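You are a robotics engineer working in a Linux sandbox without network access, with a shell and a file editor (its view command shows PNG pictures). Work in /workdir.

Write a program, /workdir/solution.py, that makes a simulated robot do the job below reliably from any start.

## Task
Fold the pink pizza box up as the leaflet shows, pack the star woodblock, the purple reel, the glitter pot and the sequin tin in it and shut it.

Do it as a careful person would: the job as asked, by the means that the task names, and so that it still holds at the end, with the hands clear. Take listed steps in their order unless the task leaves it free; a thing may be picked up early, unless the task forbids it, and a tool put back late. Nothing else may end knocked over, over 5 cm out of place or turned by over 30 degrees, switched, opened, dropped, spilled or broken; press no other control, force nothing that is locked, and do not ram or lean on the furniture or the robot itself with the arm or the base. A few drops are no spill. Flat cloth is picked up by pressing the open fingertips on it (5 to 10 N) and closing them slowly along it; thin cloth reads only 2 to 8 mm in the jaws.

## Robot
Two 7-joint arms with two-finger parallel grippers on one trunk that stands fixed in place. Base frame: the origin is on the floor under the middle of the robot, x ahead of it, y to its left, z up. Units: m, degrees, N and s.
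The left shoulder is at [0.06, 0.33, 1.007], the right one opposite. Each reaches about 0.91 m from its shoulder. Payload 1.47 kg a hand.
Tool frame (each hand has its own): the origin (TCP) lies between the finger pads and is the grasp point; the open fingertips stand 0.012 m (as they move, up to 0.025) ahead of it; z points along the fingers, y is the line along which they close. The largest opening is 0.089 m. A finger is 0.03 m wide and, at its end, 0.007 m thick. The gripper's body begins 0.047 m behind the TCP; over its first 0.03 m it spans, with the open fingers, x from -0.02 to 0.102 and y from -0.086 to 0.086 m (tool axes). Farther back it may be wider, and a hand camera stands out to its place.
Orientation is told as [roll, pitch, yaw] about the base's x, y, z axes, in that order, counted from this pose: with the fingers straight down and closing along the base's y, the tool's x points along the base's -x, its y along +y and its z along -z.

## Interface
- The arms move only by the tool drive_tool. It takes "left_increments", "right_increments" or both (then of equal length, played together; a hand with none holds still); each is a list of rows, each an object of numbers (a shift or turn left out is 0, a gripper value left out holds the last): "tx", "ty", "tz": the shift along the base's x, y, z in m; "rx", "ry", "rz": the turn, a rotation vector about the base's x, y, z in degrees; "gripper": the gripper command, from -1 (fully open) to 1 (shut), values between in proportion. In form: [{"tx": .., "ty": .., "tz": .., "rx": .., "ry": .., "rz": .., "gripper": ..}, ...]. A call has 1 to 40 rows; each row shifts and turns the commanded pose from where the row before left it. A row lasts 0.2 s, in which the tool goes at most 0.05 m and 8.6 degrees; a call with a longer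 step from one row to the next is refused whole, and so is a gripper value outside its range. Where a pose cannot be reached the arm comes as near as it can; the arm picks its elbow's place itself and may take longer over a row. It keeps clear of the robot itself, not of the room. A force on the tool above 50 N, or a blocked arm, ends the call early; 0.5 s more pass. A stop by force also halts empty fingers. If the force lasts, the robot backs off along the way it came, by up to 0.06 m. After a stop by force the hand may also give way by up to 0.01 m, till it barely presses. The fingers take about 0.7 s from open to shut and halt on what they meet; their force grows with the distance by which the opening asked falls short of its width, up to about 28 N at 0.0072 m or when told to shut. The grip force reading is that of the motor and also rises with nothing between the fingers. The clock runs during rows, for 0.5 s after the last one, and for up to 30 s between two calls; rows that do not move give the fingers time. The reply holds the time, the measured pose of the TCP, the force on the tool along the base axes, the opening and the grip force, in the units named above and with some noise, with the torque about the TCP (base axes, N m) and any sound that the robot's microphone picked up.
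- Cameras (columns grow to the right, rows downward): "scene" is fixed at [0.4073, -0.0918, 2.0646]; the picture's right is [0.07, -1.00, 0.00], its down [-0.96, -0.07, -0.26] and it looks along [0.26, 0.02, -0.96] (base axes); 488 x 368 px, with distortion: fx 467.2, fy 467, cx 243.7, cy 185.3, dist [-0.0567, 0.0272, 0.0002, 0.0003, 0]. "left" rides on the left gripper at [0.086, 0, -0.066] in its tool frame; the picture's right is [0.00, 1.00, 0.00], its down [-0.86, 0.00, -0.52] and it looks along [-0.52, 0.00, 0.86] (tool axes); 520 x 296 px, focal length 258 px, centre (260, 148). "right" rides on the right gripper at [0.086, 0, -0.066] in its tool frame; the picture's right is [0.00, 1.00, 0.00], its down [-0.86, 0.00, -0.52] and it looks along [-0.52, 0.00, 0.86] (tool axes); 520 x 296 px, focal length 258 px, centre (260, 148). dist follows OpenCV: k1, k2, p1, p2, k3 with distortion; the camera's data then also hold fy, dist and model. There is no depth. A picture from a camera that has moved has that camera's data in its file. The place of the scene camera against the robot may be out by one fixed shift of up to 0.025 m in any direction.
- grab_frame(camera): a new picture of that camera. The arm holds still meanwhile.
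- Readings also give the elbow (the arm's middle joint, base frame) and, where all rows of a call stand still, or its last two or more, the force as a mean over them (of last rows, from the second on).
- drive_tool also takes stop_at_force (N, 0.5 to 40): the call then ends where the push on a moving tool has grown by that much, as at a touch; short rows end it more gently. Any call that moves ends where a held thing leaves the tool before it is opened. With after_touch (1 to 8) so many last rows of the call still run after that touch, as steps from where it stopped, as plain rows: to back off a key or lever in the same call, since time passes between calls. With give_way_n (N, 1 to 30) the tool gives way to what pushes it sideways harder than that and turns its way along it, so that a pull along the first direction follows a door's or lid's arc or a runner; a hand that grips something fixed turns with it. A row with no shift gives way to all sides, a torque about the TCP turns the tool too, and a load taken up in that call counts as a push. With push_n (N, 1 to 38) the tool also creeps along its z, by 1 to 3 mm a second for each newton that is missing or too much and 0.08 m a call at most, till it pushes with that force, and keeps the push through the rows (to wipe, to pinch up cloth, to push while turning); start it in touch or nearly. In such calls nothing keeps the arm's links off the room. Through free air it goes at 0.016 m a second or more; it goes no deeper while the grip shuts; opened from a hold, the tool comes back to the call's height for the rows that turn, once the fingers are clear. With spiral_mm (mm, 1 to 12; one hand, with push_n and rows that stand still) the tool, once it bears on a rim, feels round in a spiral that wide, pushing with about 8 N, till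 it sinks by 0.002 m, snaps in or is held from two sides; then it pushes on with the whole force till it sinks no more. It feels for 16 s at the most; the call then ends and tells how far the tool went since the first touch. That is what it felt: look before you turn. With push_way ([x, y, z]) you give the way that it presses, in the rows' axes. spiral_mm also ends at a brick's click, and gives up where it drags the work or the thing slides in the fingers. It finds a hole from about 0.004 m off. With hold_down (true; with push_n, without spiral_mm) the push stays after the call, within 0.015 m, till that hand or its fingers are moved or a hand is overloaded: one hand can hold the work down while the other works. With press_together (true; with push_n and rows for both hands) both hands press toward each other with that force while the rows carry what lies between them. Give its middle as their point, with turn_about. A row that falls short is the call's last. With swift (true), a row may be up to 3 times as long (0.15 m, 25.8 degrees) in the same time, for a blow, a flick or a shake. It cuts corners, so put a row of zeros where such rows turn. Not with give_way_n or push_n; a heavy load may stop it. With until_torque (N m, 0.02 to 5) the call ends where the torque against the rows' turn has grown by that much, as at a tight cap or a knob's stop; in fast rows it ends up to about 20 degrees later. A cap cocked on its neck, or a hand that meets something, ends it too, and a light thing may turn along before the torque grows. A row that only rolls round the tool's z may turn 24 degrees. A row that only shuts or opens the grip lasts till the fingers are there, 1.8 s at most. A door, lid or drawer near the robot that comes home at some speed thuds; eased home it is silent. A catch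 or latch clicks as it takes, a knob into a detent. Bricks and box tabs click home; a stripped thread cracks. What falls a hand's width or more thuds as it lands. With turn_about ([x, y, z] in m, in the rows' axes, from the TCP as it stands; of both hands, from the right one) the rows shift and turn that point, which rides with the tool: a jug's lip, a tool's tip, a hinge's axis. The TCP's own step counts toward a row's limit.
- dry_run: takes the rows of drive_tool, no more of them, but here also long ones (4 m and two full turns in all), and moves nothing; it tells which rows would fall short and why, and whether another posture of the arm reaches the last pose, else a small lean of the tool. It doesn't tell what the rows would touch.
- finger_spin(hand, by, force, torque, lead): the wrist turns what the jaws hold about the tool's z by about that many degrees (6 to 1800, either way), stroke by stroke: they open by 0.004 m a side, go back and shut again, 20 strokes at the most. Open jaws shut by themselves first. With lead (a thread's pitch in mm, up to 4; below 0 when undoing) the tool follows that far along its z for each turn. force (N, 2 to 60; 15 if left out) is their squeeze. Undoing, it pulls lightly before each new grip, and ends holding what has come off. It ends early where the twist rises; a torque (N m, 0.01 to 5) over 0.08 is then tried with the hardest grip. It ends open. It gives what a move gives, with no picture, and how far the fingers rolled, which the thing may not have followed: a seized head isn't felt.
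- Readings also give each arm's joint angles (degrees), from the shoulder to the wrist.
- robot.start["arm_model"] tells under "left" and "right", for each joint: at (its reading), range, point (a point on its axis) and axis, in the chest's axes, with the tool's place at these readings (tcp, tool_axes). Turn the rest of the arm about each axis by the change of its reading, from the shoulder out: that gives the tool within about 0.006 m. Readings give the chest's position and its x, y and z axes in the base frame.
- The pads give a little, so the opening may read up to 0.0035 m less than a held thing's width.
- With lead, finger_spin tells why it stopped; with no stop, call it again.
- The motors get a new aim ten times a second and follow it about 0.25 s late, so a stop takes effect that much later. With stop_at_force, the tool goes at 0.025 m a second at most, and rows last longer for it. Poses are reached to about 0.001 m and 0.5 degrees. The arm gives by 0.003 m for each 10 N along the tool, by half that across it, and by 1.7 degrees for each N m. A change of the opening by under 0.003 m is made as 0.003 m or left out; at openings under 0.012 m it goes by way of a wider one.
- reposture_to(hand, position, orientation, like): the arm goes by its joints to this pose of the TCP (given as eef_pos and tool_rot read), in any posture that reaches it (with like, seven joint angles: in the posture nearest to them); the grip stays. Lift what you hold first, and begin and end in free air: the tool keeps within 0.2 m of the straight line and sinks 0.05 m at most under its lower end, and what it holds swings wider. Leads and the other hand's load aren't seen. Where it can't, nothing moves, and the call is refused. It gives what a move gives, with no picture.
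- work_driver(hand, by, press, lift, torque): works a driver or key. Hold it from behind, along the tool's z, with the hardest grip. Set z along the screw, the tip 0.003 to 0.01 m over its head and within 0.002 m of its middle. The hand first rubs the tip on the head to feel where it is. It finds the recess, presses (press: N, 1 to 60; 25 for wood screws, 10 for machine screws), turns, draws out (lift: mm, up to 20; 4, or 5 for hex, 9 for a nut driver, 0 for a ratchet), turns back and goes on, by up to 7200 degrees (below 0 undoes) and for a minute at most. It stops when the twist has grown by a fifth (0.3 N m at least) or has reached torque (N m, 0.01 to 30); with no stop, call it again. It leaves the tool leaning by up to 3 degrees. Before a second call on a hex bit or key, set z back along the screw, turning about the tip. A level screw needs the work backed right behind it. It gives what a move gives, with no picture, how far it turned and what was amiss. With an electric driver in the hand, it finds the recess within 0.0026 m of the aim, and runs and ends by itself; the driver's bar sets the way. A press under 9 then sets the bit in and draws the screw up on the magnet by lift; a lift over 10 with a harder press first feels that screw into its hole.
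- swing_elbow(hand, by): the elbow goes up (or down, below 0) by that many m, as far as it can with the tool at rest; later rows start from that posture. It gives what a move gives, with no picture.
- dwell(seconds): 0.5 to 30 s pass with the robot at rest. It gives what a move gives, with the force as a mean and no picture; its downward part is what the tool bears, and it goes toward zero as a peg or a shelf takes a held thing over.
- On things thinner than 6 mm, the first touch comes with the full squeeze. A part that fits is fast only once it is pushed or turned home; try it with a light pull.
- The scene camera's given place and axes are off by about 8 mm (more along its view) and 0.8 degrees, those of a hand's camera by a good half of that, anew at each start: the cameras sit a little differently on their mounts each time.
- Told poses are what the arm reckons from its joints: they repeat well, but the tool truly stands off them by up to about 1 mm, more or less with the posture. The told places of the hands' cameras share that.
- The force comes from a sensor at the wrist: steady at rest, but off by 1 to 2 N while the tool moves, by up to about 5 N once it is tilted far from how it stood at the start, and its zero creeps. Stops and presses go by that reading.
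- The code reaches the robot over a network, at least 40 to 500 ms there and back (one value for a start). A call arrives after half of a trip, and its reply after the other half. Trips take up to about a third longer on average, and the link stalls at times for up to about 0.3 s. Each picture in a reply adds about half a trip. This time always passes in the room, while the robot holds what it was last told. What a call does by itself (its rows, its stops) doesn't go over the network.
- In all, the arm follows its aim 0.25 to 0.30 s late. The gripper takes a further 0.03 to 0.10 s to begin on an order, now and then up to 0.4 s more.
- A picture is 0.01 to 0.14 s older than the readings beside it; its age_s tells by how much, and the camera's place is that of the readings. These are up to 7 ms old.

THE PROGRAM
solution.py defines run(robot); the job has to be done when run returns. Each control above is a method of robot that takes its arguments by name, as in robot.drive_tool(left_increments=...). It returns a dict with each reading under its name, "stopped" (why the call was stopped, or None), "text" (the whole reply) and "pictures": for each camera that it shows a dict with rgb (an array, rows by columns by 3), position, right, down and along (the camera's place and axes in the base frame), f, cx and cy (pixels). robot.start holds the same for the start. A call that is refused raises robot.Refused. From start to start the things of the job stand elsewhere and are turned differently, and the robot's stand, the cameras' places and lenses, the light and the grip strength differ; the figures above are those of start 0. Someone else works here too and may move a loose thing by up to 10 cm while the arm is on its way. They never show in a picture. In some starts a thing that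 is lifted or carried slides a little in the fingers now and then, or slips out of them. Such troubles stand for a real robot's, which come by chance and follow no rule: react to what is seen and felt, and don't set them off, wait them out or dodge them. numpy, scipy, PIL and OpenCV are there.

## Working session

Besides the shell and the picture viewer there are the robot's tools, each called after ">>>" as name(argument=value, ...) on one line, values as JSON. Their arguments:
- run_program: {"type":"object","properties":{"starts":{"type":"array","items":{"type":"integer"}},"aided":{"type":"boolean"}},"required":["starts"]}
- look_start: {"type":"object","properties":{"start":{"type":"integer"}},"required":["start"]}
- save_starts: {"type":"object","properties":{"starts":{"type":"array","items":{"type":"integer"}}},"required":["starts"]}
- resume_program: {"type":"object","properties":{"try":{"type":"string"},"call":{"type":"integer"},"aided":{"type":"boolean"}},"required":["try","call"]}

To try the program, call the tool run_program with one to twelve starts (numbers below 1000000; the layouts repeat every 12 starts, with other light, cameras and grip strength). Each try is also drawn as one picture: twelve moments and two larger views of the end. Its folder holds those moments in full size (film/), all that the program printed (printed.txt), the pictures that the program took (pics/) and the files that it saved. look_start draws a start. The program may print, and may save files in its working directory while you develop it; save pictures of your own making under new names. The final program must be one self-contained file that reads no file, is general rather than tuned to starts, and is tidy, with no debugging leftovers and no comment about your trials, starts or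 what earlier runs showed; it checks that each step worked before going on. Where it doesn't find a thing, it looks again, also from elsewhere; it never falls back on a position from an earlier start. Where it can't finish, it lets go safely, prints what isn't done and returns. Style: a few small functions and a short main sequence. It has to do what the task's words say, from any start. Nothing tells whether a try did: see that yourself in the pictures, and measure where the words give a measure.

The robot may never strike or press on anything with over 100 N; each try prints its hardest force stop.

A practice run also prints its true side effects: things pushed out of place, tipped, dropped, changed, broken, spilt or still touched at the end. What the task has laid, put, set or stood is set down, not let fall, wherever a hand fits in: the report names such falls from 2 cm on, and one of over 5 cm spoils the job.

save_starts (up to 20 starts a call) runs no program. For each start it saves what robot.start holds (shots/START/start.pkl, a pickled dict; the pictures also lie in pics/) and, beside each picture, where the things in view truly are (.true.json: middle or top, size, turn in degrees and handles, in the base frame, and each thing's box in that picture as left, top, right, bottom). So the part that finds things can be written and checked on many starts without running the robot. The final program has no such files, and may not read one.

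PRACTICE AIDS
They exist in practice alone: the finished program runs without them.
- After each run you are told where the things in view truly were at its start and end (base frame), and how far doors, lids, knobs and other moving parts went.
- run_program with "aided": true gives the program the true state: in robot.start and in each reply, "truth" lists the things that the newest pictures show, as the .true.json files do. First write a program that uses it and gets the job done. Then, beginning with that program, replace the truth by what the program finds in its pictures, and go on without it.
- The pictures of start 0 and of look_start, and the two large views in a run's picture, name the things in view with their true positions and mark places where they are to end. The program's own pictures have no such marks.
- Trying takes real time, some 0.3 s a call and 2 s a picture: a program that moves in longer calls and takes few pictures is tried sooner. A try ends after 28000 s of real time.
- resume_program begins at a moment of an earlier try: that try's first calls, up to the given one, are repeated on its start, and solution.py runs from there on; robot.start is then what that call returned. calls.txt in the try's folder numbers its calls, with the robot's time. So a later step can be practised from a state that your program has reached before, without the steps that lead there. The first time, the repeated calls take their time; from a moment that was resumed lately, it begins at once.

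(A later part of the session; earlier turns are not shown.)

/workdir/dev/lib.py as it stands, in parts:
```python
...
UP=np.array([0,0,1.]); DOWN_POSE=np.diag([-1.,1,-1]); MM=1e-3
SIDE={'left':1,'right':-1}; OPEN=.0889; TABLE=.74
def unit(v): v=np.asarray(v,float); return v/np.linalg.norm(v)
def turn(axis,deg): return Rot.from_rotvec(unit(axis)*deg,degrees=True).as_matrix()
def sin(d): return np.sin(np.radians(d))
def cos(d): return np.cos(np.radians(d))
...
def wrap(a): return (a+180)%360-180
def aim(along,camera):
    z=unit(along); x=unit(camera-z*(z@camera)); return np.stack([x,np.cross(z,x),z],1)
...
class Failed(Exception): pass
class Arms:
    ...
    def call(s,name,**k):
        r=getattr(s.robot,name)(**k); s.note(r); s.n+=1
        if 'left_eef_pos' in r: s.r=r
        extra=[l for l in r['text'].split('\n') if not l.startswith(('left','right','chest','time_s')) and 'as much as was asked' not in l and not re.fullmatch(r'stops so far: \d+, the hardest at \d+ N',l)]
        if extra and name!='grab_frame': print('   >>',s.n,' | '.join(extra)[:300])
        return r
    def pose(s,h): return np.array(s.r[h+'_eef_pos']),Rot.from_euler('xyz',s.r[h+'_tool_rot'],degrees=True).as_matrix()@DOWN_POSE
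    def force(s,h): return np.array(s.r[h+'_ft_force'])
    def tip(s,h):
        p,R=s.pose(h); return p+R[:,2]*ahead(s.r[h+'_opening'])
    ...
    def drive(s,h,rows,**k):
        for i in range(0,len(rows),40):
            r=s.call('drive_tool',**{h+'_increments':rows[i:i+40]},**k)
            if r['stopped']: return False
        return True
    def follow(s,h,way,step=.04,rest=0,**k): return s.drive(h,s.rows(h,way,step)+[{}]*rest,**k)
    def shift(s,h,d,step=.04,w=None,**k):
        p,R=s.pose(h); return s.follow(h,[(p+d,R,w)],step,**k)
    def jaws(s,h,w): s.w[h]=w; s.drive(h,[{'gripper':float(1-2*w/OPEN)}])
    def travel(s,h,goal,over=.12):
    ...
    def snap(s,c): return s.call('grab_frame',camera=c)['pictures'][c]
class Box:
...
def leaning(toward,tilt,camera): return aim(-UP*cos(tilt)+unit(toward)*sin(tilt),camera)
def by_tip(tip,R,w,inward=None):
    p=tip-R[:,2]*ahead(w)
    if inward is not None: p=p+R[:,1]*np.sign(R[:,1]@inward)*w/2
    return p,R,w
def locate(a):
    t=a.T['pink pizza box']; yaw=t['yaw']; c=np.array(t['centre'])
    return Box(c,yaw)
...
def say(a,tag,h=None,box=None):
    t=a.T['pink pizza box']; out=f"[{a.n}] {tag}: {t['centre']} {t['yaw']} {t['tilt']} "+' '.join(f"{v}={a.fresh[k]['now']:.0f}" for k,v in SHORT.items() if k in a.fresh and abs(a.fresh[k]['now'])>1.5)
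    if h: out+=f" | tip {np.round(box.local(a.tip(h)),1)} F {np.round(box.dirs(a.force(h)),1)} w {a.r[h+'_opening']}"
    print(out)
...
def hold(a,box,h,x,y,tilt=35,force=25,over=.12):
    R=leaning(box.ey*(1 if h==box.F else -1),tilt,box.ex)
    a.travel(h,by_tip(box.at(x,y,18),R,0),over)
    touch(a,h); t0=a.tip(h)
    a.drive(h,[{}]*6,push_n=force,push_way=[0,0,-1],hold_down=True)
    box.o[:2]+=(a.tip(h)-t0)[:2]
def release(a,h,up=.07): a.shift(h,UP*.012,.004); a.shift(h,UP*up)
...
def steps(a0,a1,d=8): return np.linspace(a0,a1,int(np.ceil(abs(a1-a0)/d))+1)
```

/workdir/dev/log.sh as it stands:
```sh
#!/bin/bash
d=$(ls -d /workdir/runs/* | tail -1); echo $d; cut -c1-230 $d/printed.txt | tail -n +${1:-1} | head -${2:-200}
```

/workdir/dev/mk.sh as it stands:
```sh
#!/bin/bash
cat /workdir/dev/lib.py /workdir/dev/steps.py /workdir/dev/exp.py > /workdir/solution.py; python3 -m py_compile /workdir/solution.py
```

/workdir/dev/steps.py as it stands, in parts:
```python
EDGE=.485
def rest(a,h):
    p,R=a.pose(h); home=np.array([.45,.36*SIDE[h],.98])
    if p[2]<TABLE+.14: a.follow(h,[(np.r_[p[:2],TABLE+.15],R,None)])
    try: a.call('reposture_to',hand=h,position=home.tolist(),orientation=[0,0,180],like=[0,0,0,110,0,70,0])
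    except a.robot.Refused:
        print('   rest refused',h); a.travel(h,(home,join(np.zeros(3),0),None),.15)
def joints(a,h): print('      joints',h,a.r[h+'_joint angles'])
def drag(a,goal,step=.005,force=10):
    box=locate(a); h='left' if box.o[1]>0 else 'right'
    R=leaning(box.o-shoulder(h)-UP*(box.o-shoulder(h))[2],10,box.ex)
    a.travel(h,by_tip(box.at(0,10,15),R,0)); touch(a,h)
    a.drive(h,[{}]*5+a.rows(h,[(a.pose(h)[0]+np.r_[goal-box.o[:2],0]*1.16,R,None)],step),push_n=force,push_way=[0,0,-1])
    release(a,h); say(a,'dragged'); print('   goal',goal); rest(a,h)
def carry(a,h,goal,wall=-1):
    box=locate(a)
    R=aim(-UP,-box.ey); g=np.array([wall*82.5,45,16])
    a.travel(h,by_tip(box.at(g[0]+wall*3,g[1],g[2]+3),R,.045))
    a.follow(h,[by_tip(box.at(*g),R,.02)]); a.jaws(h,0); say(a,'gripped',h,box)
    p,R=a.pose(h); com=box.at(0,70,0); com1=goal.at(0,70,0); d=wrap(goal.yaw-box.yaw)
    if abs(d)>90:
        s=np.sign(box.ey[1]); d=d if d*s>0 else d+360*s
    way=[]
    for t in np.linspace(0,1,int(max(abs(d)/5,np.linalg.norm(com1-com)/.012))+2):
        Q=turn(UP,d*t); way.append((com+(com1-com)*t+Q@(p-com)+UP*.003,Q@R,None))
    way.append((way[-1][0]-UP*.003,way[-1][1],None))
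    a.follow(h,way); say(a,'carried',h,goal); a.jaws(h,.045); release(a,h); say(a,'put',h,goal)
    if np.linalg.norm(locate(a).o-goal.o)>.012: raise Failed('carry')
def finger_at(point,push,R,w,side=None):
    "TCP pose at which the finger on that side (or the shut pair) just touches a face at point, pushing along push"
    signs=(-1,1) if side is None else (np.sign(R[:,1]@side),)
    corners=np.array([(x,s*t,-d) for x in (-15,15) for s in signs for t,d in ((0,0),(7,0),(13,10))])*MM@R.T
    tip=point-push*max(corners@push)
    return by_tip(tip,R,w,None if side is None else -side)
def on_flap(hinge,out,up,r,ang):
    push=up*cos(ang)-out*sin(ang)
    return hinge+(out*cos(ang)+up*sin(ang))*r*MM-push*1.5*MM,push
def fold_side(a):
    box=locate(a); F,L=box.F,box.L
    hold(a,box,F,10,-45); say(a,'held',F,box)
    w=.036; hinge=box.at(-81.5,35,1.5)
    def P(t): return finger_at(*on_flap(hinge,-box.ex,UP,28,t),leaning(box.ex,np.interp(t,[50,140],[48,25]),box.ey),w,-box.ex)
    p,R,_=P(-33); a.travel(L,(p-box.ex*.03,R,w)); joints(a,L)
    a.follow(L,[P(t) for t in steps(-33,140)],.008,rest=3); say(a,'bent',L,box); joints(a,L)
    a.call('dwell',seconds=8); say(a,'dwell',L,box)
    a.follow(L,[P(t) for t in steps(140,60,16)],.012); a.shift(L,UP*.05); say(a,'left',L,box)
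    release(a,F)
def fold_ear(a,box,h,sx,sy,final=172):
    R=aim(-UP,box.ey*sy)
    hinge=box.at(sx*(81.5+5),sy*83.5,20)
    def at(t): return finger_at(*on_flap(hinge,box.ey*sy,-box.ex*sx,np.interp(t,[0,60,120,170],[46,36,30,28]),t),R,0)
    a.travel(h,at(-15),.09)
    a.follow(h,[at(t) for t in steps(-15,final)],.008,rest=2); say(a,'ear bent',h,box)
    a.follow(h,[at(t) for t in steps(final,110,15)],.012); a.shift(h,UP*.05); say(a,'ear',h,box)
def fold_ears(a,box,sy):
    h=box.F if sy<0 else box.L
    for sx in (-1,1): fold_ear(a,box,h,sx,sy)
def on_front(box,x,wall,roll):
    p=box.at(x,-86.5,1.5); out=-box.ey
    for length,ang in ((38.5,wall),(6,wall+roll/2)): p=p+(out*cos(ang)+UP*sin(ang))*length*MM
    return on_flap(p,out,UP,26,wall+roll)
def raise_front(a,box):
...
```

```bash
cd /workdir && python3 - <<'E'
s=open('dev/steps.py').read()
i=s.index("def carry("); j=s.index("def finger_at(")
s=s[:i]+'''def grip_side(a,box,h,lean=0):
    own=box.ey*(1 if h==box.L else -1); R=leaning(-own,lean,own)
    a.travel(h,by_tip(box.at(-86,45,19),R,.045))
    a.follow(h,[by_tip(box.at(-82,45,16),R,.02)]); a.jaws(h,0); say(a,'gripped',h,box)
def carry(a,h,box,goal):
    p,R=a.pose(h); com=box.at(0,70,0); com1=goal.at(0,70,0); d=wrap(goal.yaw-box.yaw); turning=abs(d)>90
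    if turning:
        s=np.sign(box.ey[1]); d=d if d*s>0 else d+360*s
    way=[]
    for t in np.linspace(0,1,int(max(abs(d)/5,np.linalg.norm(com1-com)/.012))+2):
        Q=turn(UP,d*t); c=com+(com1-com)*t
        if turning: c[0]=np.interp(t,[0,.2,.8,1],[com[0],EDGE+.03,EDGE+.03,com1[0]])
        way.append((c+Q@(p-com)+UP*.002,Q@R,None))
    way.append((way[-1][0]-UP*.002,way[-1][1],None))
    a.follow(h,way); say(a,'carried',h,goal)
    if np.linalg.norm(locate(a).o-goal.o)>.012: raise Failed('carry')
def let_go(a,h): a.jaws(h,.045); a.shift(h,UP*.06)
def press(a,h,force): a.drive(h,[{}]*6,push_n=force,push_way=[0,0,-1],hold_down=True)
'''+s[j:]
i=s.index("def on_front(")
s=s[:i]+'''def on_front(box,x,wall,roll,r=26):
    p=box.at(x,-86.5,1.5); out=-box.ey
    for length,ang in ((38.5,wall),(6,wall+min(roll*.85,90))): p=p+(out*cos(ang)+UP*sin(ang))*length*MM
    return on_flap(p,out,UP,r,wall+roll)
def raise_front(a,box):
    F=box.F; w=.036
    def P(wall,roll):
        d=turn(UP,-15*np.sign(box.ey[1])*np.interp(wall,[20,70],[1,0]))@box.ey
        return finger_at(*on_front(box,np.interp(wall,[20,90],[-66,-50]),wall,roll),leaning(d,np.interp(roll,[0,110],[48,25]),box.ex),w,-box.ey)
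    p,R,_=P(-13,0); a.travel(F,(p-box.ey*.035,R,w)); joints(a,F)
    a.follow(F,[P(t,0) for t in steps(-13,93,5)],.008,rest=2); say(a,'front up',F,box)
    for t0 in (0,40,80):
        a.follow(F,[P(93,t) for t in steps(t0,t0+40)],.008,rest=2); say(a,'rolled',F,box)
    a.follow(F,[P(93,t) for t in steps(120,56,16)]+[P(t,56) for t in steps(93,45,16)],.012); a.shift(F,-box.ey*.03+UP*.02); say(a,'left',F,box); a.snap(F)
def two_tips(back,front,camera):
    "pose with one pad's tip edge at each point"
    y=unit(front-back); z=np.cross(camera,y); z=z if z[2]<0 else -z
    return by_tip((back+front)/2,aim(z,camera),np.linalg.norm(front-back))
def roll_front(a,box):
    F=box.F
    def P(roll,back=0):
        front,_=on_front(box,0,90,roll,24); low=box.at(0,-88.5,np.interp(roll,[50,120,180],[22,14,16]))
        p,R,w=two_tips(low,front,box.ex); return p-box.ey*back,R,w
    a.travel(F,P(50,.06)); joints(a,F); a.follow(F,[P(50)],.008,rest=2); say(a,'backed',F,box)
    for t0,t1 in ((50,90),(90,120),(120,150),(150,170)):
        a.follow(F,[P(t) for t in steps(t0,t1,5)],.008,rest=2); say(a,'rolling',F,box)
    a.follow(F,[P(180)[:2]+(None,)],.004); a.jaws(F,0); say(a,'pinched',F,box); a.snap(F)
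'''
open('dev/steps.py','w').write(s)
E
cat > dev/exp.py <<'E'
def run(robot):
    a=Arms(robot); a.snap('scene'); box=locate(a); F,L=box.F,box.L
    rest(a,F); grip_side(a,box,L,20); carry(a,L,box,Box([EDGE+.035,-.07],0)); press(a,L,12); box=locate(a); say(a,'held',L,box)
    fold_ears(a,box,-1); a.snap('scene')
    raise_front(a,box); a.snap('scene')
    roll_front(a,box); a.jaws(F,.03); say(a,'opened',F,box); a.shift(F,UP*.1); a.snap(F); say(a,'end',F,box)
E
bash dev/mk.sh; cat runs/022_start1/calls.txt | sed -n '44,66p' | tr '\n' ';'; head -3 runs/022_start1/calls.txt
```

```text
44 101.2 s drive_tool;45 104.8 s reposture_to;46 106.0 s drive_tool;47 106.3 s grab_frame;48 107.4 s reposture_to;49 110.4 s drive_tool;50 112.0 s drive_tool;51 113.9 s drive_tool;52 115.9 s drive_tool;53 119.9 s drive_tool;54 122.7 s drive_tool;55 129.3 s drive_tool;56 138.0 s dwell;57 140.0 s drive_tool;58 141.3 s drive_tool;59 142.9 s drive_tool;60 144.3 s drive_tool;61 145.5 s drive_tool;62 149.4 s reposture_to;63 153.4 s drive_tool;64 154.9 s drive_tool;65 156.5 s drive_tool;66 157.8 s drive_tool;1 3.9 s reposture_to
2 5.2 s drive_tool
3 9.0 s reposture_to
```

>>> resume_program(try="022_start1", call=62, aided=true)

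```text
start 1: the program ran to its end; ended at 244 s after 43 calls; force stops 0; side effects: kit box inner is still touched; kit box left side is still touched; picture: runs/023_start1/film.png
truly, at the start (base frame, m): pink pizza box middle [0.639, 0.068, 0.741], turned -179.0 degrees; star woodblock middle [0.714, 0.363, 0.752], turned -156.0 degrees; pink pizza box inside top [0.639, 0.066, 0.743], turned -179.0 degrees; purple reel middle [0.757, 0.292, 0.75], turned -75.0 degrees; glitter pot middle [0.816, 0.082, 0.752], turned -32.0 degrees; sequin tin middle [0.772, -0.332, 0.75], turned -131.0 degrees; pink pizza box inner wall middle [0.636, 0.218, 0.741], turned to 0.0 degrees (shut 90.0, open 0.0); pink pizza box wall top middle [0.636, 0.196, 0.741], turned to 0.0 degrees (shut 90.0, open 0.0); pink pizza box front wall middle [0.637, 0.174, 0.741], turned to -0.0 degrees (shut 90.0, open 0.0); pink pizza box right front ear middle [0.536, 0.173, 0.741], turned to 0.0 degrees (shut 90.0, open 0.0); pink pizza box right back ear middle [0.541, -0.039, 0.741], turned to 0.0 degrees (shut 90.0, open 0.0); pink pizza box left front ear middle [0.737, 0.177, 0.741], turned to 0.0 degrees (shut 90.0, open 0.0); pink pizza box right lid wing middle [0.552, -0.143, 0.741], turned to 0.0 degrees (shut 90.0, open 0.0); pink pizza box right side middle [0.538, 0.066, 0.741], turned to 0.0 degrees (shut 90.0, open 0.0); pink pizza box lid middle [0.643, -0.138, 0.741], turned to 0.0 degrees (shut 90.0, open 0.0); pink pizza box back wall middle [0.641, -0.038, 0.741], turned to -0.0 degrees (shut 90.0, open 0.0)
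truly, at the end (base frame, m): pink pizza box middle [0.5, -0.063, 0.766], turned 5.0 degrees; star woodblock middle [0.714, 0.363, 0.752], turned -156.0 degrees; pink pizza box inside top [0.499, -0.061, 0.767], turned 5.0 degrees; purple reel middle [0.757, 0.292, 0.75], turned -75.0 degrees; glitter pot middle [0.831, 0.067, 0.752], turned -4.0 degrees; sequin tin middle [0.772, -0.332, 0.75], turned -131.0 degrees; pink pizza box right front ear middle [0.535, -0.147, 0.835], turned to 73.5 degrees (shut 90.0, open 0.0); pink pizza box left side middle [0.438, -0.067, 0.732], turned to 130.3 degrees (shut 90.0, open 0.0); pink pizza box left back ear middle [0.436, 0.038, 0.723], turned to -3.9 degrees (shut 90.0, open 0.0); pink pizza box inner wall middle [0.468, -0.165, 0.813], turned to 0.4 degrees (shut 90.0, open 0.0); pink pizza box wall top middle [0.481, -0.173, 0.798], turned to 61.7 degrees (shut 90.0, open 0.0); pink pizza box front wall middle [0.492, -0.162, 0.784], turned to 45.8 degrees (shut 90.0, open 0.0); pink pizza box back wall middle [0.498, 0.042, 0.758], turned to 3.1 degrees (shut 90.0, open 0.0); pink pizza box right side middle [0.554, -0.057, 0.837], turned to 71.4 degrees (shut 90.0, open 0.0); pink pizza box left front ear middle [0.417, -0.156, 0.739], turned to -74.9 degrees (shut 90.0, open 0.0); pink pizza box right back ear middle [0.553, 0.048, 0.828], turned to 0.3 degrees (shut 90.0, open 0.0)
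truly, parts that move: pink pizza box inner wall turns from 90 (shut) to 0 (open) degrees: 0 at the start, -1.8 to 11.3 on the way, 0.4 at the end; pink pizza box wall top turns from 90 (shut) to 0 (open) degrees: 0 at the start, 0 to 105.5 on the way, 61.7 at the end; pink pizza box front wall turns from 90 (shut) to 0 (open) degrees: -0 at the start, -0 to 93.3 on the way, 45.8 at the end; pink pizza box right front ear turns from 90 (shut) to 0 (open) degrees: 0 at the start, -19.4 to 135.2 on the way, 73.5 at the end; pink pizza box right back ear turns from 90 (shut) to 0 (open) degrees: 0 at the start, 0 to 0.3 on the way, 0.3 at the end; pink pizza box left front ear turns from 90 (shut) to 0 (open) degrees: 0 at the start, -137.6 to 0.2 on the way, -74.9 at the end; pink pizza box right lid wing turns from 90 (shut) to 0 (open) degrees: 0 at the start, 0 to 0 on the way, 0 at the end; pink pizza box right side turns from 90 (shut) to 0 (open) degrees: 0 at the start, 0 to 88 on the way, 71.4 at the end
 ear bent: [0.495, -0.052, 0.753] 9.0 38 Ls=132 Rs=59 Rfe=94 | tip [ 75.3 -70.   28.8] F [  6.3 -17.9  13.3] w 0.0
[19] ear: [0.488, -0.061, 0.772] 6.0 52 Ls=140 Rs=51 Lfe=-10 Rfe=90 Lbe=-10 | tip [ 44.7 -84.7  62.4] F [ 4.2 -7.4  1.9] w 0.0
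      joints right [-34.8, 19.7, 24.3, 144.3, 73.8, 41.9, -74.2]
[23] front up: [0.502, -0.05, 0.772] 15.0 45 Ls=135 Rs=62 Lfe=-46 Rfe=59 fw=32 top=70 in=9 bw=4 | tip [-50.5 -77.   85.6] F [-3.6 -7.9  2.5] w 0.0368
[24] rolled: [0.506, -0.048, 0.768] 16.0 42 Ls=133 Rs=62 Lfe=-94 Rfe=94 fw=72 top=68 in=7 | tip [-50.9 -47.8  76.3] F [-4.5 -4.3  5. ] w 0.0365
[25] rolled: [0.507, -0.048, 0.765] 15.0 40 Ls=131 Rs=66 Lfe=-124 Rfe=123 fw=93 top=62 in=5 | tip [-50.1 -36.6  60.9] F [-5.  -2.5  7.1] w 0.0381
[26] rolled: [0.506, -0.049, 0.764] 14.0 40 Ls=131 Rs=73 Lfe=-138 Rfe=135 fw=93 top=68 in=11 | tip [-50.3 -32.4  42.8] F [-6.   2.  12.9] w 0.0403
   >> 27 stopped in row 6 (right hand): the held thing left the tool; the commanded pose is now the measured one
[28] left: [0.501, -0.061, 0.766] 6.0 41 Ls=130 Rs=71 Lfe=-75 Rfe=78 fw=62 top=45 in=2 bw=3 | tip [-51.4 -76.3  82.9] F [-2.6 -0.5  0.8] w 0.036
      joints right [-30.6, 30.4, 21.9, 123.4, 57.4, 59.6, -55.2]
[33] backed: [0.503, -0.056, 0.76] 5.0 38 Ls=128 Rs=71 Lfe=-75 Rfe=80 fw=10 top=44 in=2 | tip [  6.3 -90.4  43.7] F [ -0.2 -16.8   6.1] w 0.0488
[34] rolling: [0.503, -0.052, 0.756] 6.0 32 Ls=124 Rs=71 Lfe=-75 Rfe=73 fw=23 top=63 in=8 | tip [  4.  -79.   37.1] F [  0.2 -25.1  15.6] w 0.0525
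[35] rolling: [0.502, -0.051, 0.755] 4.0 32 Ls=124 Rs=71 Lfe=-75 Rfe=83 fw=18 top=87 in=11 | tip [  3.  -76.6  26.6] F [  2.4 -29.   18.2] w 0.0544
[36] rolling: [0.501, -0.051, 0.756] 4.0 34 Ls=126 Rs=82 Lfe=-82 Rfe=108 fw=32 top=104 in=11 | tip [ -3.6 -72.   22.5] F [ -2.9 -24.5  24.7] w 0.0525
[37] rolling: [0.501, -0.051, 0.755] 4.0 32 Ls=124 Rs=88 Lfe=-116 Rfe=118 fw=44 top=106 in=10 | tip [ -1.9 -70.1  19.4] F [ -3.  -10.1  25.2] w 0.0504
[39] pinched: [0.501, -0.055, 0.755] 3.0 31 Ls=123 Rs=87 Lfe=-125 Rfe=120 fw=49 top=106 in=10 | tip [ -2.1 -74.6  17.9] F [-3.3  2.1 21.2] w 0.0493
[41] opened: [0.504, -0.06, 0.758] 3.0 34 Ls=124 Rs=76 Rfe=112 fw=54 top=100 in=9 | tip [ -0.2 -77.9  23.2] F [-1.9 -2.8  2.3] w 0.0472
   >> 42 stopped in row 3 (right hand): the held thing left the tool; the commanded pose is now the measured one
[43] end: [0.5, -0.063, 0.766] 5.0 41 Ls=130 Rs=71 Lfe=-75 Rfe=74 Lbe=-4 fw=46 top=62 bw=3 | tip [ -5.4 -81.4 101.7] F [-0.6 -1.4  0.7] w 0.0307
```

```bash
cd /workdir && cat > dev/exp.py <<'E'
def run(robot):
    a=Arms(robot); a.snap('scene'); box=locate(a); F,L=box.F,box.L; rest(a,F)
    hold(a,box,F,10,-45); say(a,'held',F,box)
    f=a.force(F); a.shift(F,np.r_[f[:2],0]*.00025,.002,push_n=25,push_way=[0,0,-1],hold_down=True); say(a,'relaxed',F,box); box=locate(a)
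    w=.036; hinge=box.at(-81.5,35,1.5)
    def P(t): return finger_at(*on_flap(hinge,-box.ex,UP,28,t),leaning(box.ex,np.interp(t,[50,140],[48,25]),box.ey),w,-box.ex)
    p,R,_=P(-33); a.travel(L,(p-box.ex*.03,R,w))
    a.follow(L,[P(t) for t in steps(-33,130)],.008,rest=3); say(a,'bent',L,box); a.snap(L)
    for t in range(138,171,8):
        a.follow(L,[P(t)],.008,rest=2); say(a,f'to {t}',L,box)
    a.call('dwell',seconds=20); say(a,'dwell',L,box)
    a.follow(L,[P(t) for t in steps(170,70,16)],.012); a.shift(L,UP*.05); say(a,'left',L,box); say(a,'holder',F,box)
    a.snap('scene'); say(a,'end')
E
bash dev/mk.sh
```

```text
(no output)
```

>>> resume_program(try="021_start1", call=46, aided=true)

```text
start 1: the program ran to its end; ended at 163 s after 20 calls; force stops 0; side effects: kit box is still touched; picture: runs/024_start1/film.png
truly, at the start (base frame, m): pink pizza box middle [0.639, 0.068, 0.741], turned -179.0 degrees; star woodblock middle [0.714, 0.363, 0.752], turned -156.0 degrees; pink pizza box inside top [0.639, 0.066, 0.743], turned -179.0 degrees; purple reel middle [0.757, 0.292, 0.75], turned -75.0 degrees; glitter pot middle [0.816, 0.082, 0.752], turned -32.0 degrees; sequin tin middle [0.772, -0.332, 0.75], turned -131.0 degrees; pink pizza box inner wall middle [0.636, 0.218, 0.741], turned to 0.0 degrees (shut 90.0, open 0.0); pink pizza box wall top middle [0.636, 0.196, 0.741], turned to 0.0 degrees (shut 90.0, open 0.0); pink pizza box front wall middle [0.637, 0.174, 0.741], turned to -0.0 degrees (shut 90.0, open 0.0); pink pizza box right front ear middle [0.536, 0.173, 0.741], turned to 0.0 degrees (shut 90.0, open 0.0); pink pizza box right back ear middle [0.541, -0.039, 0.741], turned to 0.0 degrees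 (shut 90.0, open 0.0); pink pizza box left front ear middle [0.737, 0.177, 0.741], turned to 0.0 degrees (shut 90.0, open 0.0); pink pizza box right lid wing middle [0.552, -0.143, 0.741], turned to 0.0 degrees (shut 90.0, open 0.0); pink pizza box right side middle [0.538, 0.066, 0.741], turned to 0.0 degrees (shut 90.0, open 0.0); pink pizza box lid middle [0.643, -0.138, 0.741], turned to 0.0 degrees (shut 90.0, open 0.0); pink pizza box back wall middle [0.641, -0.038, 0.741], turned to -0.0 degrees (shut 90.0, open 0.0)
truly, at the end (base frame, m): pink pizza box middle [0.581, -0.071, 0.741], turned -2.0 degrees; star woodblock middle [0.714, 0.363, 0.752], turned -156.0 degrees; pink pizza box inside top [0.581, -0.069, 0.743], turned -2.0 degrees; purple reel middle [0.757, 0.292, 0.75], turned -75.0 degrees; glitter pot middle [0.831, 0.067, 0.752], turned -4.0 degrees; sequin tin middle [0.772, -0.332, 0.75], turned -131.0 degrees; pink pizza box front wall middle [0.577, -0.176, 0.742], turned to 0.2 degrees (shut 90.0, open 0.0); pink pizza box wall top middle [0.577, -0.199, 0.742], turned to 0.0 degrees (shut 90.0, open 0.0); pink pizza box left side middle [0.5, -0.068, 0.761], turned to 93.2 degrees (shut 90.0, open 0.0); pink pizza box right front ear middle [0.664, -0.18, 0.76], turned to 0.0 degrees (shut 90.0, open 0.0); pink pizza box inner wall middle [0.576, -0.221, 0.742], turned to 0.0 degrees (shut 90.0, open 0.0); pink pizza box right side middle [0.668, -0.073, 0.76], turned to 72.6 degrees (shut 90.0, open 0.0); pink pizza box left back ear middle [0.491, 0.033, 0.761], turned to -35.6 degrees (shut 90.0, open 0.0); pink pizza box left front ear middle [0.483, -0.17, 0.761], turned to -35.6 degrees (shut 90.0, open 0.0); pink pizza box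 back wall middle [0.584, 0.035, 0.742], turned to 0.1 degrees (shut 90.0, open 0.0); pink pizza box right back ear middle [0.671, 0.032, 0.759], turned to 0.0 degrees (shut 90.0, open 0.0)
truly, parts that move: pink pizza box inner wall turns from 90 (shut) to 0 (open) degrees: 0 at the start, 0 to 0 on the way, 0 at the end; pink pizza box wall top turns from 90 (shut) to 0 (open) degrees: 0 at the start, 0 to 0 on the way, 0 at the end; pink pizza box front wall turns from 90 (shut) to 0 (open) degrees: -0 at the start, -0 to 0.6 on the way, 0.2 at the end; pink pizza box right front ear turns from 90 (shut) to 0 (open) degrees: 0 at the start, 0 to 0 on the way, 0 at the end; pink pizza box right back ear turns from 90 (shut) to 0 (open) degrees: 0 at the start, 0 to 0 on the way, 0 at the end; pink pizza box left front ear turns from 90 (shut) to 0 (open) degrees: 0 at the start, -63.6 to 0.2 on the way, -35.6 at the end; pink pizza box right lid wing turns from 90 (shut) to 0 (open) degrees: 0 at the start, 0 to 0 on the way, 0 at the end; pink pizza box right side turns from 90 (shut) to 0 (open) degrees: 0 at the start, 0 to 72.8 on the way, 72.6 at the end
[6] held: [0.573, -0.069, 0.741] 0.0 0 Rs=73 | tip [ 10.1 -45.5   4.8] F [-8.9 -3.5 25.1] w 0.0
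[7] relaxed: [0.573, -0.069, 0.741] 0.0 0 Rs=73 | tip [ 10.1 -45.5   4.8] F [-5.6 -2.8 24.9] w 0.0
[10] bent: [0.575, -0.069, 0.741] 0.0 0 Ls=120 Rs=73 | tip [-49.   35.4  34.7] F [-6.5  1.8 -0.2] w 0.0368
[12] to 138: [0.575, -0.069, 0.741] 0.0 0 Ls=132 Rs=73 | tip [-44.5  35.4  31.1] F [-5.2  2.9  2.1] w 0.0365
[13] to 146: [0.575, -0.069, 0.741] 0.0 0 Ls=137 Rs=73 Lfe=-5 Lbe=-5 | tip [-42.5  35.   28.2] F [-6.8  3.9  6.6] w 0.0368
[14] to 154: [0.576, -0.069, 0.741] -1.0 0 Ls=143 Rs=73 Lfe=-18 Lbe=-18 | tip [-43.7  34.9  22.9] F [-12.3   5.7   9.4] w 0.0381
[15] to 162: [0.578, -0.07, 0.741] -1.0 0 Ls=146 Rs=73 Lfe=-28 Lbe=-28 | tip [-40.5  34.2  20.2] F [-14.3   5.6   9.9] w 0.0387
[16] to 170: [0.58, -0.07, 0.741] -2.0 0 Ls=148 Rs=73 Lfe=-34 Lbe=-34 | tip [-39.1  34.   16.6] F [-15.5   4.2   8.6] w 0.0392
[17] dwell: [0.581, -0.071, 0.741] -2.0 0 Ls=156 Rs=73 Lfe=-64 Lbe=-64 | tip [-35.2  33.9  17.1] F [-8.5  1.9  6.5] w 0.0376
[19] left: [0.581, -0.071, 0.741] -2.0 0 Ls=93 Rs=73 Lfe=-36 Lbe=-36 | tip [-78.7  36.   82.7] F [-2.3 -0.3 -1.5] w 0.0355
[19] holder: [0.581, -0.071, 0.741] -2.0 0 Ls=93 Rs=73 Lfe=-36 Lbe=-36 | tip [ 15.4 -47.5   4.8] F [ 1.7 -2.3 25.8] w 0.0
[20] end: [0.581, -0.071, 0.741] -2.0 0 Ls=93 Rs=73 Lfe=-36 Lbe=-36
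```

```bash
cd /workdir && python3 - <<'E'
s=open('dev/lib.py').read()
s=s.replace("""    box.o[:2]+=(a.tip(h)-t0)[:2]""","""    a.shift(h,np.r_[a.force(h)[:2],0]*.0007,.003,push_n=force,push_way=[0,0,-1],hold_down=True)
    box.o[:2]+=(a.tip(h)-t0)[:2]""")
open('dev/lib.py','w').write(s)
s=open('dev/steps.py').read()
i=s.index("def fold_side("); j=s.index("def fold_ears(")
s=s[:i]+'''def fold_side(a):
    box=locate(a); F,L=box.F,box.L
    hold(a,box,F,10,-45); say(a,'held',F,box); box=locate(a)
    w=.036; hinge=box.at(-81.5,35,1.5)
    def P(t): return finger_at(*on_flap(hinge,-box.ex,UP,28,t),leaning(box.ex,np.interp(t,[50,125],[48,25]),box.ey),w,-box.ex)
    p,R,_=P(-33); a.travel(L,(p-box.ex*.03,R,w))
    a.follow(L,[P(t) for t in steps(-33,125)],.008,rest=2); say(a,'bent',L,box)
    for t in range(133,170,5):
        a.follow(L,[P(t)],.008,rest=2); f=-a.force(L)@on_flap(hinge,-box.ex,UP,28,140)[1]; say(a,f'to {t} {f:.1f}',L,box)
        if f>11: break
    a.call('dwell',seconds=25); say(a,'dwell',L,box)
    a.follow(L,[P(t) for t in steps(t,70,16)],.012); a.shift(L,UP*.05); say(a,'left',L,box)
    release(a,F)
def fold_ear(a,box,h,sx,sy,final=172):
    R=aim(-UP,box.ey*sy)
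    hinge=box.at(sx*(81.5+2),sy*83.5,20)
    def at(t): return finger_at(*on_flap(hinge,box.ey*sy,-box.ex*sx,np.interp(t,[0,60,120,170],[46,36,30,28]),t),R,0)
    a.travel(h,at(-40),.09)
    a.follow(h,[at(t) for t in steps(-40,final)],.008,rest=2); say(a,'ear bent',h,box)
    a.follow(h,[at(t) for t in steps(final,100,15)],.012); a.shift(h,UP*.035); say(a,'ear',h,box)
    def wall(t,z): return finger_at(box.at(sx*(83+36.5*cos(t)),sy*55,z),-box.ex*sx,R,0)
    a.follow(h,[wall(55,55),wall(55,20)],.02); a.follow(h,[wall(93,20)],.008,rest=1); say(a,'nudged',h,box)
    a.follow(h,[wall(70,20),wall(70,55)],.012); say(a,'wall',h,box)
'''+s[j:]
open('dev/steps.py','w').write(s)
E
cat > dev/exp.py <<'E'
def run(robot):
    a=Arms(robot)
    for h in SIDE: rest(a,h)
    drag(a,np.array([EDGE+.08,.07]))
    fold_side(a); box=locate(a); rest(a,box.L)
    grip_side(a,box,box.F); carry(a,box.F,box,Box([EDGE+.08,-.07],0)); let_go(a,box.F); rest(a,box.F)
    fold_side(a); box=locate(a); F,L=box.F,box.L; rest(a,F)
    grip_side(a,box,L); carry(a,L,box,Box([EDGE+.035,-.07],0)); let_go(a,L); box=locate(a)
    hold(a,box,L,15,30); box=locate(a); say(a,'held',L,box)
    fold_ears(a,box,-1); a.snap('scene')
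    raise_front(a,box); a.snap('scene')
    roll_front(a,box); a.jaws(F,.03); say(a,'opened',F,box); a.shift(F,UP*.1); a.snap(F); say(a,'end',F,box)
E
bash dev/mk.sh
```

```text
(no output)
```

>>> run_program(starts=[1], aided=true)

```text
start 1: the program ran to its end; ended at 293 s after 109 calls; force stops 0; side effects: kit box is still touched; picture: runs/025_start1/film.png
truly, at the start (base frame, m): pink pizza box middle [0.639, 0.068, 0.741], turned -179.0 degrees; star woodblock middle [0.714, 0.363, 0.752], turned -156.0 degrees; pink pizza box inside top [0.639, 0.066, 0.743], turned -179.0 degrees; purple reel middle [0.757, 0.292, 0.75], turned -75.0 degrees; glitter pot middle [0.816, 0.082, 0.752], turned -32.0 degrees; sequin tin middle [0.772, -0.332, 0.75], turned -131.0 degrees; pink pizza box inner wall middle [0.636, 0.218, 0.741], turned to 0.0 degrees (shut 90.0, open 0.0); pink pizza box wall top middle [0.636, 0.196, 0.741], turned to 0.0 degrees (shut 90.0, open 0.0); pink pizza box front wall middle [0.637, 0.174, 0.741], turned to -0.0 degrees (shut 90.0, open 0.0); pink pizza box right front ear middle [0.536, 0.173, 0.741], turned to 0.0 degrees (shut 90.0, open 0.0); pink pizza box right back ear middle [0.541, -0.039, 0.741], turned to 0.0 degrees (shut 90.0, open 0.0); pink pizza box left front ear middle [0.737, 0.177, 0.741], turned to 0.0 degrees (shut 90.0, open 0.0); pink pizza box right lid wing middle [0.552, -0.143, 0.741], turned to 0.0 degrees (shut 90.0, open 0.0); pink pizza box right side middle [0.538, 0.066, 0.741], turned to 0.0 degrees (shut 90.0, open 0.0); pink pizza box lid middle [0.643, -0.138, 0.741], turned to 0.0 degrees (shut 90.0, open 0.0); pink pizza box back wall middle [0.641, -0.038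, 0.741], turned to -0.0 degrees (shut 90.0, open 0.0)
truly, at the end (base frame, m): pink pizza box middle [0.522, -0.071, 0.741], turned 0.0 degrees; star woodblock middle [0.714, 0.363, 0.752], turned -156.0 degrees; pink pizza box inside top [0.522, -0.069, 0.743], turned 0.0 degrees; purple reel middle [0.757, 0.292, 0.75], turned -75.0 degrees; glitter pot middle [0.816, 0.082, 0.752], turned -32.0 degrees; sequin tin middle [0.772, -0.332, 0.75], turned -131.0 degrees; pink pizza box back wall middle [0.521, 0.035, 0.741], turned to 0.0 degrees (shut 90.0, open 0.0); pink pizza box right side middle [0.605, -0.07, 0.761], turned to 85.9 degrees (shut 90.0, open 0.0); pink pizza box inner wall middle [0.523, -0.164, 0.789], turned to 33.7 degrees (shut 90.0, open 0.0); pink pizza box right back ear middle [0.608, 0.035, 0.76], turned to -9.4 degrees (shut 90.0, open 0.0); pink pizza box wall top middle [0.523, -0.18, 0.775], turned to 56.2 degrees (shut 90.0, open 0.0); pink pizza box left side middle [0.44, -0.071, 0.761], turned to 86.9 degrees (shut 90.0, open 0.0); pink pizza box left back ear middle [0.434, 0.033, 0.76], turned to -12.1 degrees (shut 90.0, open 0.0); pink pizza box front wall middle [0.523, -0.169, 0.757], turned to 51.9 degrees (shut 90.0, open 0.0); pink pizza box right front ear middle [0.582, -0.155, 0.762], turned to 85.5 degrees (shut 90.0, open 0.0); pink pizza box left front ear middle [0.464, -0.155, 0.762], turned to 88.7 degrees (shut 90.0, open 0.0)
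truly, parts that move: pink pizza box inner wall turns from 90 (shut) to 0 (open) degrees: 0 at the start, 0 to 61.4 on the way, 33.7 at the end; pink pizza box wall top turns from 90 (shut) to 0 (open) degrees: 0 at the start, 0 to 97 on the way, 56.2 at the end; pink pizza box front wall turns from 90 (shut) to 0 (open) degrees: -0 at the start, -0 to 91 on the way, 51.9 at the end; pink pizza box right front ear turns from 90 (shut) to 0 (open) degrees: 0 at the start, -22.2 to 161.5 on the way, 85.5 at the end; pink pizza box right back ear turns from 90 (shut) to 0 (open) degrees: 0 at the start, -22.1 to 0 on the way, -9.4 at the end; pink pizza box left front ear turns from 90 (shut) to 0 (open) degrees: 0 at the start, -26.3 to 165.8 on the way, 88.7 at the end; pink pizza box right lid wing turns from 90 (shut) to 0 (open) degrees: 0 at the start, 0 to 0 on the way, 0 at the end; pink pizza box right side turns from 90 (shut) to 0 (open) degrees: 0 at the start, 0 to 143.7 on the way, 85.9 at the end
l: [0.522, -0.071, 0.741] 0.0 0 Ls=87 Rs=86 Lfe=90 Rfe=86 Lbe=-12 Rbe=-10 | tip [106.7 -54.2  53.8] F [-0.5 -0.3  0.1] w 0.0
      joints right [-68.4, 34.6, 57.6, 144.8, 51.7, 24.7, -60.6]
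[89] front up: [0.522, -0.071, 0.741] 0.0 0 Ls=87 Rs=86 Lfe=90 Rfe=89 Lbe=-12 Rbe=-10 fw=85 top=7 in=6 | tip [-50.  -73.7  86. ] F [-0.8 -2.2  0.7] w 0.036
[90] rolled: [0.522, -0.071, 0.741] 0.0 0 Ls=87 Rs=85 Lfe=94 Rfe=93 Lbe=-12 Rbe=-10 fw=91 top=29 in=12 | tip [-49.8 -50.9  77.2] F [-1.3 -4.   4.1] w 0.0365
[91] rolled: [0.522, -0.07, 0.741] 0.0 0 Ls=86 Rs=86 Lfe=95 Rfe=96 Lbe=-12 Rbe=-10 fw=91 top=67 in=12 | tip [-49.7 -37.6  59.5] F [-1.4 -2.8  4.7] w 0.036
[92] rolled: [0.522, -0.07, 0.741] 0.0 0 Ls=89 Rs=89 Lfe=95 Rfe=96 Lbe=-12 Rbe=-10 fw=91 top=90 in=12 | tip [-48.7 -35.9  40.8] F [-0.5 -2.5  7.2] w 0.0368
[94] left: [0.522, -0.07, 0.741] 0.0 0 Ls=87 Rs=86 Lfe=90 Rfe=86 Lbe=-12 Rbe=-9 fw=52 top=46 | tip [ -62.6 -125.6   87.2] F [-0.6 -0.4  0.4] w 0.036
      joints right [-58.2, 44.3, 52.0, 123.8, 34.7, 45.3, -39.9]
[99] backed: [0.522, -0.07, 0.741] 0.0 0 Ls=87 Rs=86 Lfe=90 Rfe=88 Lbe=-12 Rbe=-9 fw=83 top=54 in=2 | tip [  1.  -77.7  41.8] F [-0.9 -1.4  1. ] w 0.0461
[100] rolling: [0.522, -0.07, 0.741] 0.0 0 Ls=87 Rs=87 Lfe=90 Rfe=90 Lbe=-12 Rbe=-9 fw=85 top=83 in=8 | tip [ -0.2 -72.3  30.5] F [0.1 0.3 3.9] w 0.0408
   >> 101 stopped in row 9 (right hand): the held thing left the tool; the commanded pose is now the measured one
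[101] rolling: [0.522, -0.07, 0.741] 0.0 0 Ls=90 Rs=90 Lfe=89 Rfe=89 Lbe=-12 Rbe=-9 fw=85 top=94 in=17 | tip [ -0.2 -71.9  24.7] F [-0.4  0.   3.2] w 0.0344
   >> 102 stopped in row 9 (right hand): the held thing left the tool; the commanded pose is now the measured one
[102] rolling: [0.522, -0.07, 0.741] 0.0 0 Ls=90 Rs=90 Lfe=89 Rfe=89 Lbe=-12 Rbe=-9 fw=88 top=97 in=46 | tip [ -0.1 -75.2  18.1] F [0.8 1.7 1.5] w 0.0237
[103] rolling: [0.522, -0.07, 0.741] 0.0 0 Ls=90 Rs=90 Lfe=89 Rfe=89 Lbe=-12 Rbe=-9 fw=88 top=97 in=60 | tip [ -0.2 -77.6  17.8] F [-1.   5.8  3.8] w 0.0184
[105] pinched: [0.522, -0.071, 0.741] 0.0 0 Ls=90 Rs=90 Lfe=89 Rfe=89 Lbe=-12 Rbe=-9 fw=88 top=96 in=61 | tip [  0.2 -78.4  18.4] F [-3.  11.2  6.8] w 0.0184
[107] opened: [0.522, -0.071, 0.741] 0.0 0 Ls=90 Rs=90 Lfe=89 Rfe=89 Lbe=-12 Rbe=-9 fw=87 top=92 in=50 | tip [  0.2 -78.   20.1] F [-0.4  0.5  2.9] w 0.0301
[109] end: [0.522, -0.071, 0.741] 0.0 0 Ls=87 Rs=86 Lfe=89 Rfe=86 Lbe=-12 Rbe=-9 fw=52 top=56 in=34 | tip [ -0.2 -88.5 113.4] F [-0.4 -0.5  0.2] w 0.0296
```

```bash
cd /workdir && bash dev/log.sh 1 40
```

```text
/workdir/runs/025_start1
[8] dragged: [0.564, 0.068, 0.742] -176.0 0 
   goal [0.565 0.07 ]
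[15] held: [0.566, 0.067, 0.741] -176.0 0  | tip [ 10.3 -45.1   4.7] F [ 4.5  2.6 20.1] w 0.0
[18] bent: [0.567, 0.067, 0.741] -176.0 0 Rs=117 | tip [-51.7  35.5  34.5] F [-5.5 -0.1  0.1] w 0.0368
[19] to 133 4.3: [0.567, 0.067, 0.741] -176.0 0 Rs=128 | tip [-46.9  35.7  31.8] F [-5.   0.2  1.4] w 0.0368
[20] to 138 4.9: [0.567, 0.067, 0.741] -176.0 0 Rs=134 | tip [-44.7  35.6  29.8] F [-4.6  1.1  2.6] w 0.0365
[21] to 143 8.2: [0.567, 0.067, 0.741] -176.0 0 Rs=137 Rfe=-5 Rbe=-5 | tip [-43.6  35.5  28.7] F [-5.7  2.4  6. ] w 0.0365
[22] to 148 12.5: [0.567, 0.067, 0.741] -176.0 0 Rs=142 Rfe=-16 Rbe=-16 | tip [-42.2  35.6  26.8] F [-8.2  3.9  9.4] w 0.0368
[23] dwell: [0.567, 0.068, 0.741] -176.0 0 Rs=144 Rfe=-22 Rbe=-22 | tip [-41.7  35.   25.9] F [-6.   2.6  7.1] w 0.0368
[25] left: [0.567, 0.068, 0.741] -176.0 0 Rs=86 Rfe=-10 Rbe=-10 | tip [-80.5  33.2  83.3] F [ 0.1 -1.3 -1.6] w 0.036
[33] gripped: [0.561, 0.071, 0.742] -175.0 0 Rs=90 Rfe=-10 Rbe=-10 | tip [-82.   45.3  17.8] F [0.1 0.1 0. ] w 0.0029
[34] carried: [0.566, -0.071, 0.742] 0.0 0 Rs=90 Rfe=-10 Rbe=-10 | tip [82.5 44.9 18.1] F [-0.1 -0.3  0.4] w 0.0029
[43] held: [0.568, -0.07, 0.741] 0.0 0 Rs=86 Rfe=-10 Rbe=-10 | tip [  9.1 -44.6   4.8] F [ 2.7  1.8 20.2] w 0.0
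[46] bent: [0.568, -0.07, 0.741] 0.0 0 Ls=118 Rs=86 Rfe=-10 Rbe=-10 | tip [-51.9  35.8  34.1] F [-6.7  0.4 -1.2] w 0.0368
[47] to 133 4.9: [0.568, -0.07, 0.741] 0.0 0 Ls=130 Rs=86 Rfe=-10 Rbe=-10 | tip [-47.1  35.5  31.4] F [-6.6  2.   0.9] w 0.0368
[48] to 138 6.7: [0.568, -0.07, 0.741] 0.0 0 Ls=135 Rs=86 Rfe=-10 Rbe=-10 | tip [-44.6  35.3  30. ] F [-8.   3.2  2. ] w 0.0368
[49] to 143 9.8: [0.568, -0.07, 0.741] 0.0 0 Ls=138 Rs=86 Lfe=-7 Rfe=-10 Lbe=-7 Rbe=-10 | tip [-43.8  35.6  28.8] F [-8.   4.1  6.1] w 0.0368
[50] to 148 14.6: [0.568, -0.07, 0.741] 0.0 0 Ls=143 Rs=86 Lfe=-18 Rfe=-10 Lbe=-18 Rbe=-10 | tip [-41.9  35.6  27.3] F [-10.5   5.7  10.3] w 0.0371
[51] dwell: [0.569, -0.07, 0.741] 0.0 0 Ls=145 Rs=86 Lfe=-26 Rfe=-10 Lbe=-26 Rbe=-10 | tip [-40.7  35.1  26.2] F [-7.6  4.1  7.9] w 0.0368
[53] left: [0.569, -0.071, 0.741] 0.0 0 Ls=87 Rs=86 Lfe=-12 Rfe=-10 Lbe=-12 Rbe=-10 | tip [-80.8  33.3  84.1] F [-2.  -0.2 -1.5] w 0.036
[61] gripped: [0.563, -0.072, 0.742] -1.0 0 Ls=90 Rs=86 Lfe=-12 Lbe=-12 Rbe=-10 | tip [-82.1  44.7  16.1] F [ 0.  -0.2  0.2] w 0.0029
[62] carried: [0.52, -0.071, 0.742] 0.0 0 Ls=90 Rs=86 Lfe=-12 Lbe=-12 Rbe=-10 | tip [-82.4  44.1  16.3] F [-0.2 -0.3 -0.1] w 0.0029
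[69] held: [0.523, -0.072, 0.741] 0.0 0 Ls=87 Rs=86 Lfe=-12 Rfe=-10 Lbe=-12 Rbe=-10 | tip [13.1 30.8  4.2] F [ 4.4 -2.6 20.2] w 0.0
[72] ear bent: [0.523, -0.071, 0.741] 0.0 0 Ls=78 Rs=86 Lfe=166 Rfe=-10 Lbe=-12 Rbe=-10 | tip [-63.7 -57.4  20.1] F [ 0.1 -0.8  0.2] w 0.0
[74] ear: [0.523, -0.071, 0.741] 0.0 0 Ls=78 Rs=86 Lfe=90 Rfe=-10 Lbe=-12 Rbe=-10 | tip [-48.9 -96.   54.4] F [-0.1 -0.3  0.1] w 0.0
[76] nudged: [0.523, -0.071, 0.741] 0.0 0 Ls=92 Rs=86 Lfe=90 Lbe=-12 Rbe=-10 | tip [-94.2 -55.2  19.9] F [-3.   0.8  0.5] w 0.0
[77] wall: [0.523, -0.071, 0.741] 1.0 0 Ls=87 Rs=86 Lfe=90 Lbe=-12 Rbe=-10 | tip [-108.   -55.    55.1] F [-0.5 -0.4  0.2] w 0.0
[80] ear bent: [0.523, -0.071, 0.741] 1.0 0 Ls=87 Rs=77 Lfe=90 Rfe=162 Lbe=-12 Rbe=-10 | tip [ 63.7 -58.4  20.2] F [-1.  -0.4  0.4] w 0.0
[82] ear: [0.523, -0.071, 0.741] 1.0 0 Ls=87 Rs=77 Lfe=90 Rfe=86 Lbe=-12 Rbe=-10 | tip [ 49.  -96.3  55. ] F [-0.4 -0.4  0.2] w 0.0
[84] nudged: [0.522, -0.071, 0.741] 0.0 0 Ls=87 Rs=92 Lfe=90 Rfe=86 Lbe=-12 Rbe=-10 | tip [ 94.8 -56.   20.9] F [ 3.7  0.3 -0.5] w 0.0
[85] wall: [0.522, -0.071, 0.741] 0.0 0 Ls=87 Rs=86 Lfe=90 Rfe=86 Lbe=-12 Rbe=-10 | tip [106.7 -54.2  53.8] F [-0.5 -0.3  0.1] w 0.0
      joints right [-68.4, 34.6, 57.6, 144.8, 51.7, 24.7, -60.6]
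[89] front up: [0.522, -0.071, 0.741] 0.0 0 Ls=87 Rs=86 Lfe=90 Rfe=89 Lbe=-12 Rbe=-10 fw=85 top=7 in=6 | tip [-50.  -73.7  86. ] F [-0.8 -2.2  0.7] w 0.036
[90] rolled: [0.522, -0.071, 0.741] 0.0 0 Ls=87 Rs=85 Lfe=94 Rfe=93 Lbe=-12 Rbe=-10 fw=91 top=29 in=12 | tip [-49.8 -50.9  77.2] F [-1.3 -4.   4.1] w 0.0365
[91] rolled: [0.522, -0.07, 0.741] 0.0 0 Ls=86 Rs=86 Lfe=95 Rfe=96 Lbe=-12 Rbe=-10 fw=91 top=67 in=12 | tip [-49.7 -37.6  59.5] F [-1.4 -2.8  4.7] w 0.036
[92] rolled: [0.522, -0.07, 0.741] 0.0 0 Ls=89 Rs=89 Lfe=95 Rfe=96 Lbe=-12 Rbe=-10 fw=91 top=90 in=12 | tip [-48.7 -35.9  40.8] F [-0.5 -2.5  7.2] w 0.0368
[94] left: [0.522, -0.07, 0.741] 0.0 0 Ls=87 Rs=86 Lfe=90 Rfe=86 Lbe=-12 Rbe=-9 fw=52 top=46 | tip [ -62.6 -125.6   87.2] F [-0.6 -0.4  0.4] w 0.036
      joints right [-58.2, 44.3, 52.0, 123.8, 34.7, 45.3, -39.9]
[99] backed: [0.522, -0.07, 0.741] 0.0 0 Ls=87 Rs=86 Lfe=90 Rfe=88 Lbe=-12 Rbe=-9 fw=83 top=54 in=2 | tip [  1.  -77.7  41.8] F [-0.9 -1.4  1. ] w 0.0461
[100] rolling: [0.522, -0.07, 0.741] 0.0 0 Ls=87 Rs=87 Lfe=90 Rfe=90 Lbe=-12 Rbe=-9 fw=85 top=83 in=8 | tip [ -0.2 -72.3  30.5] F [0.1 0.3 3.9] w 0.0408
```

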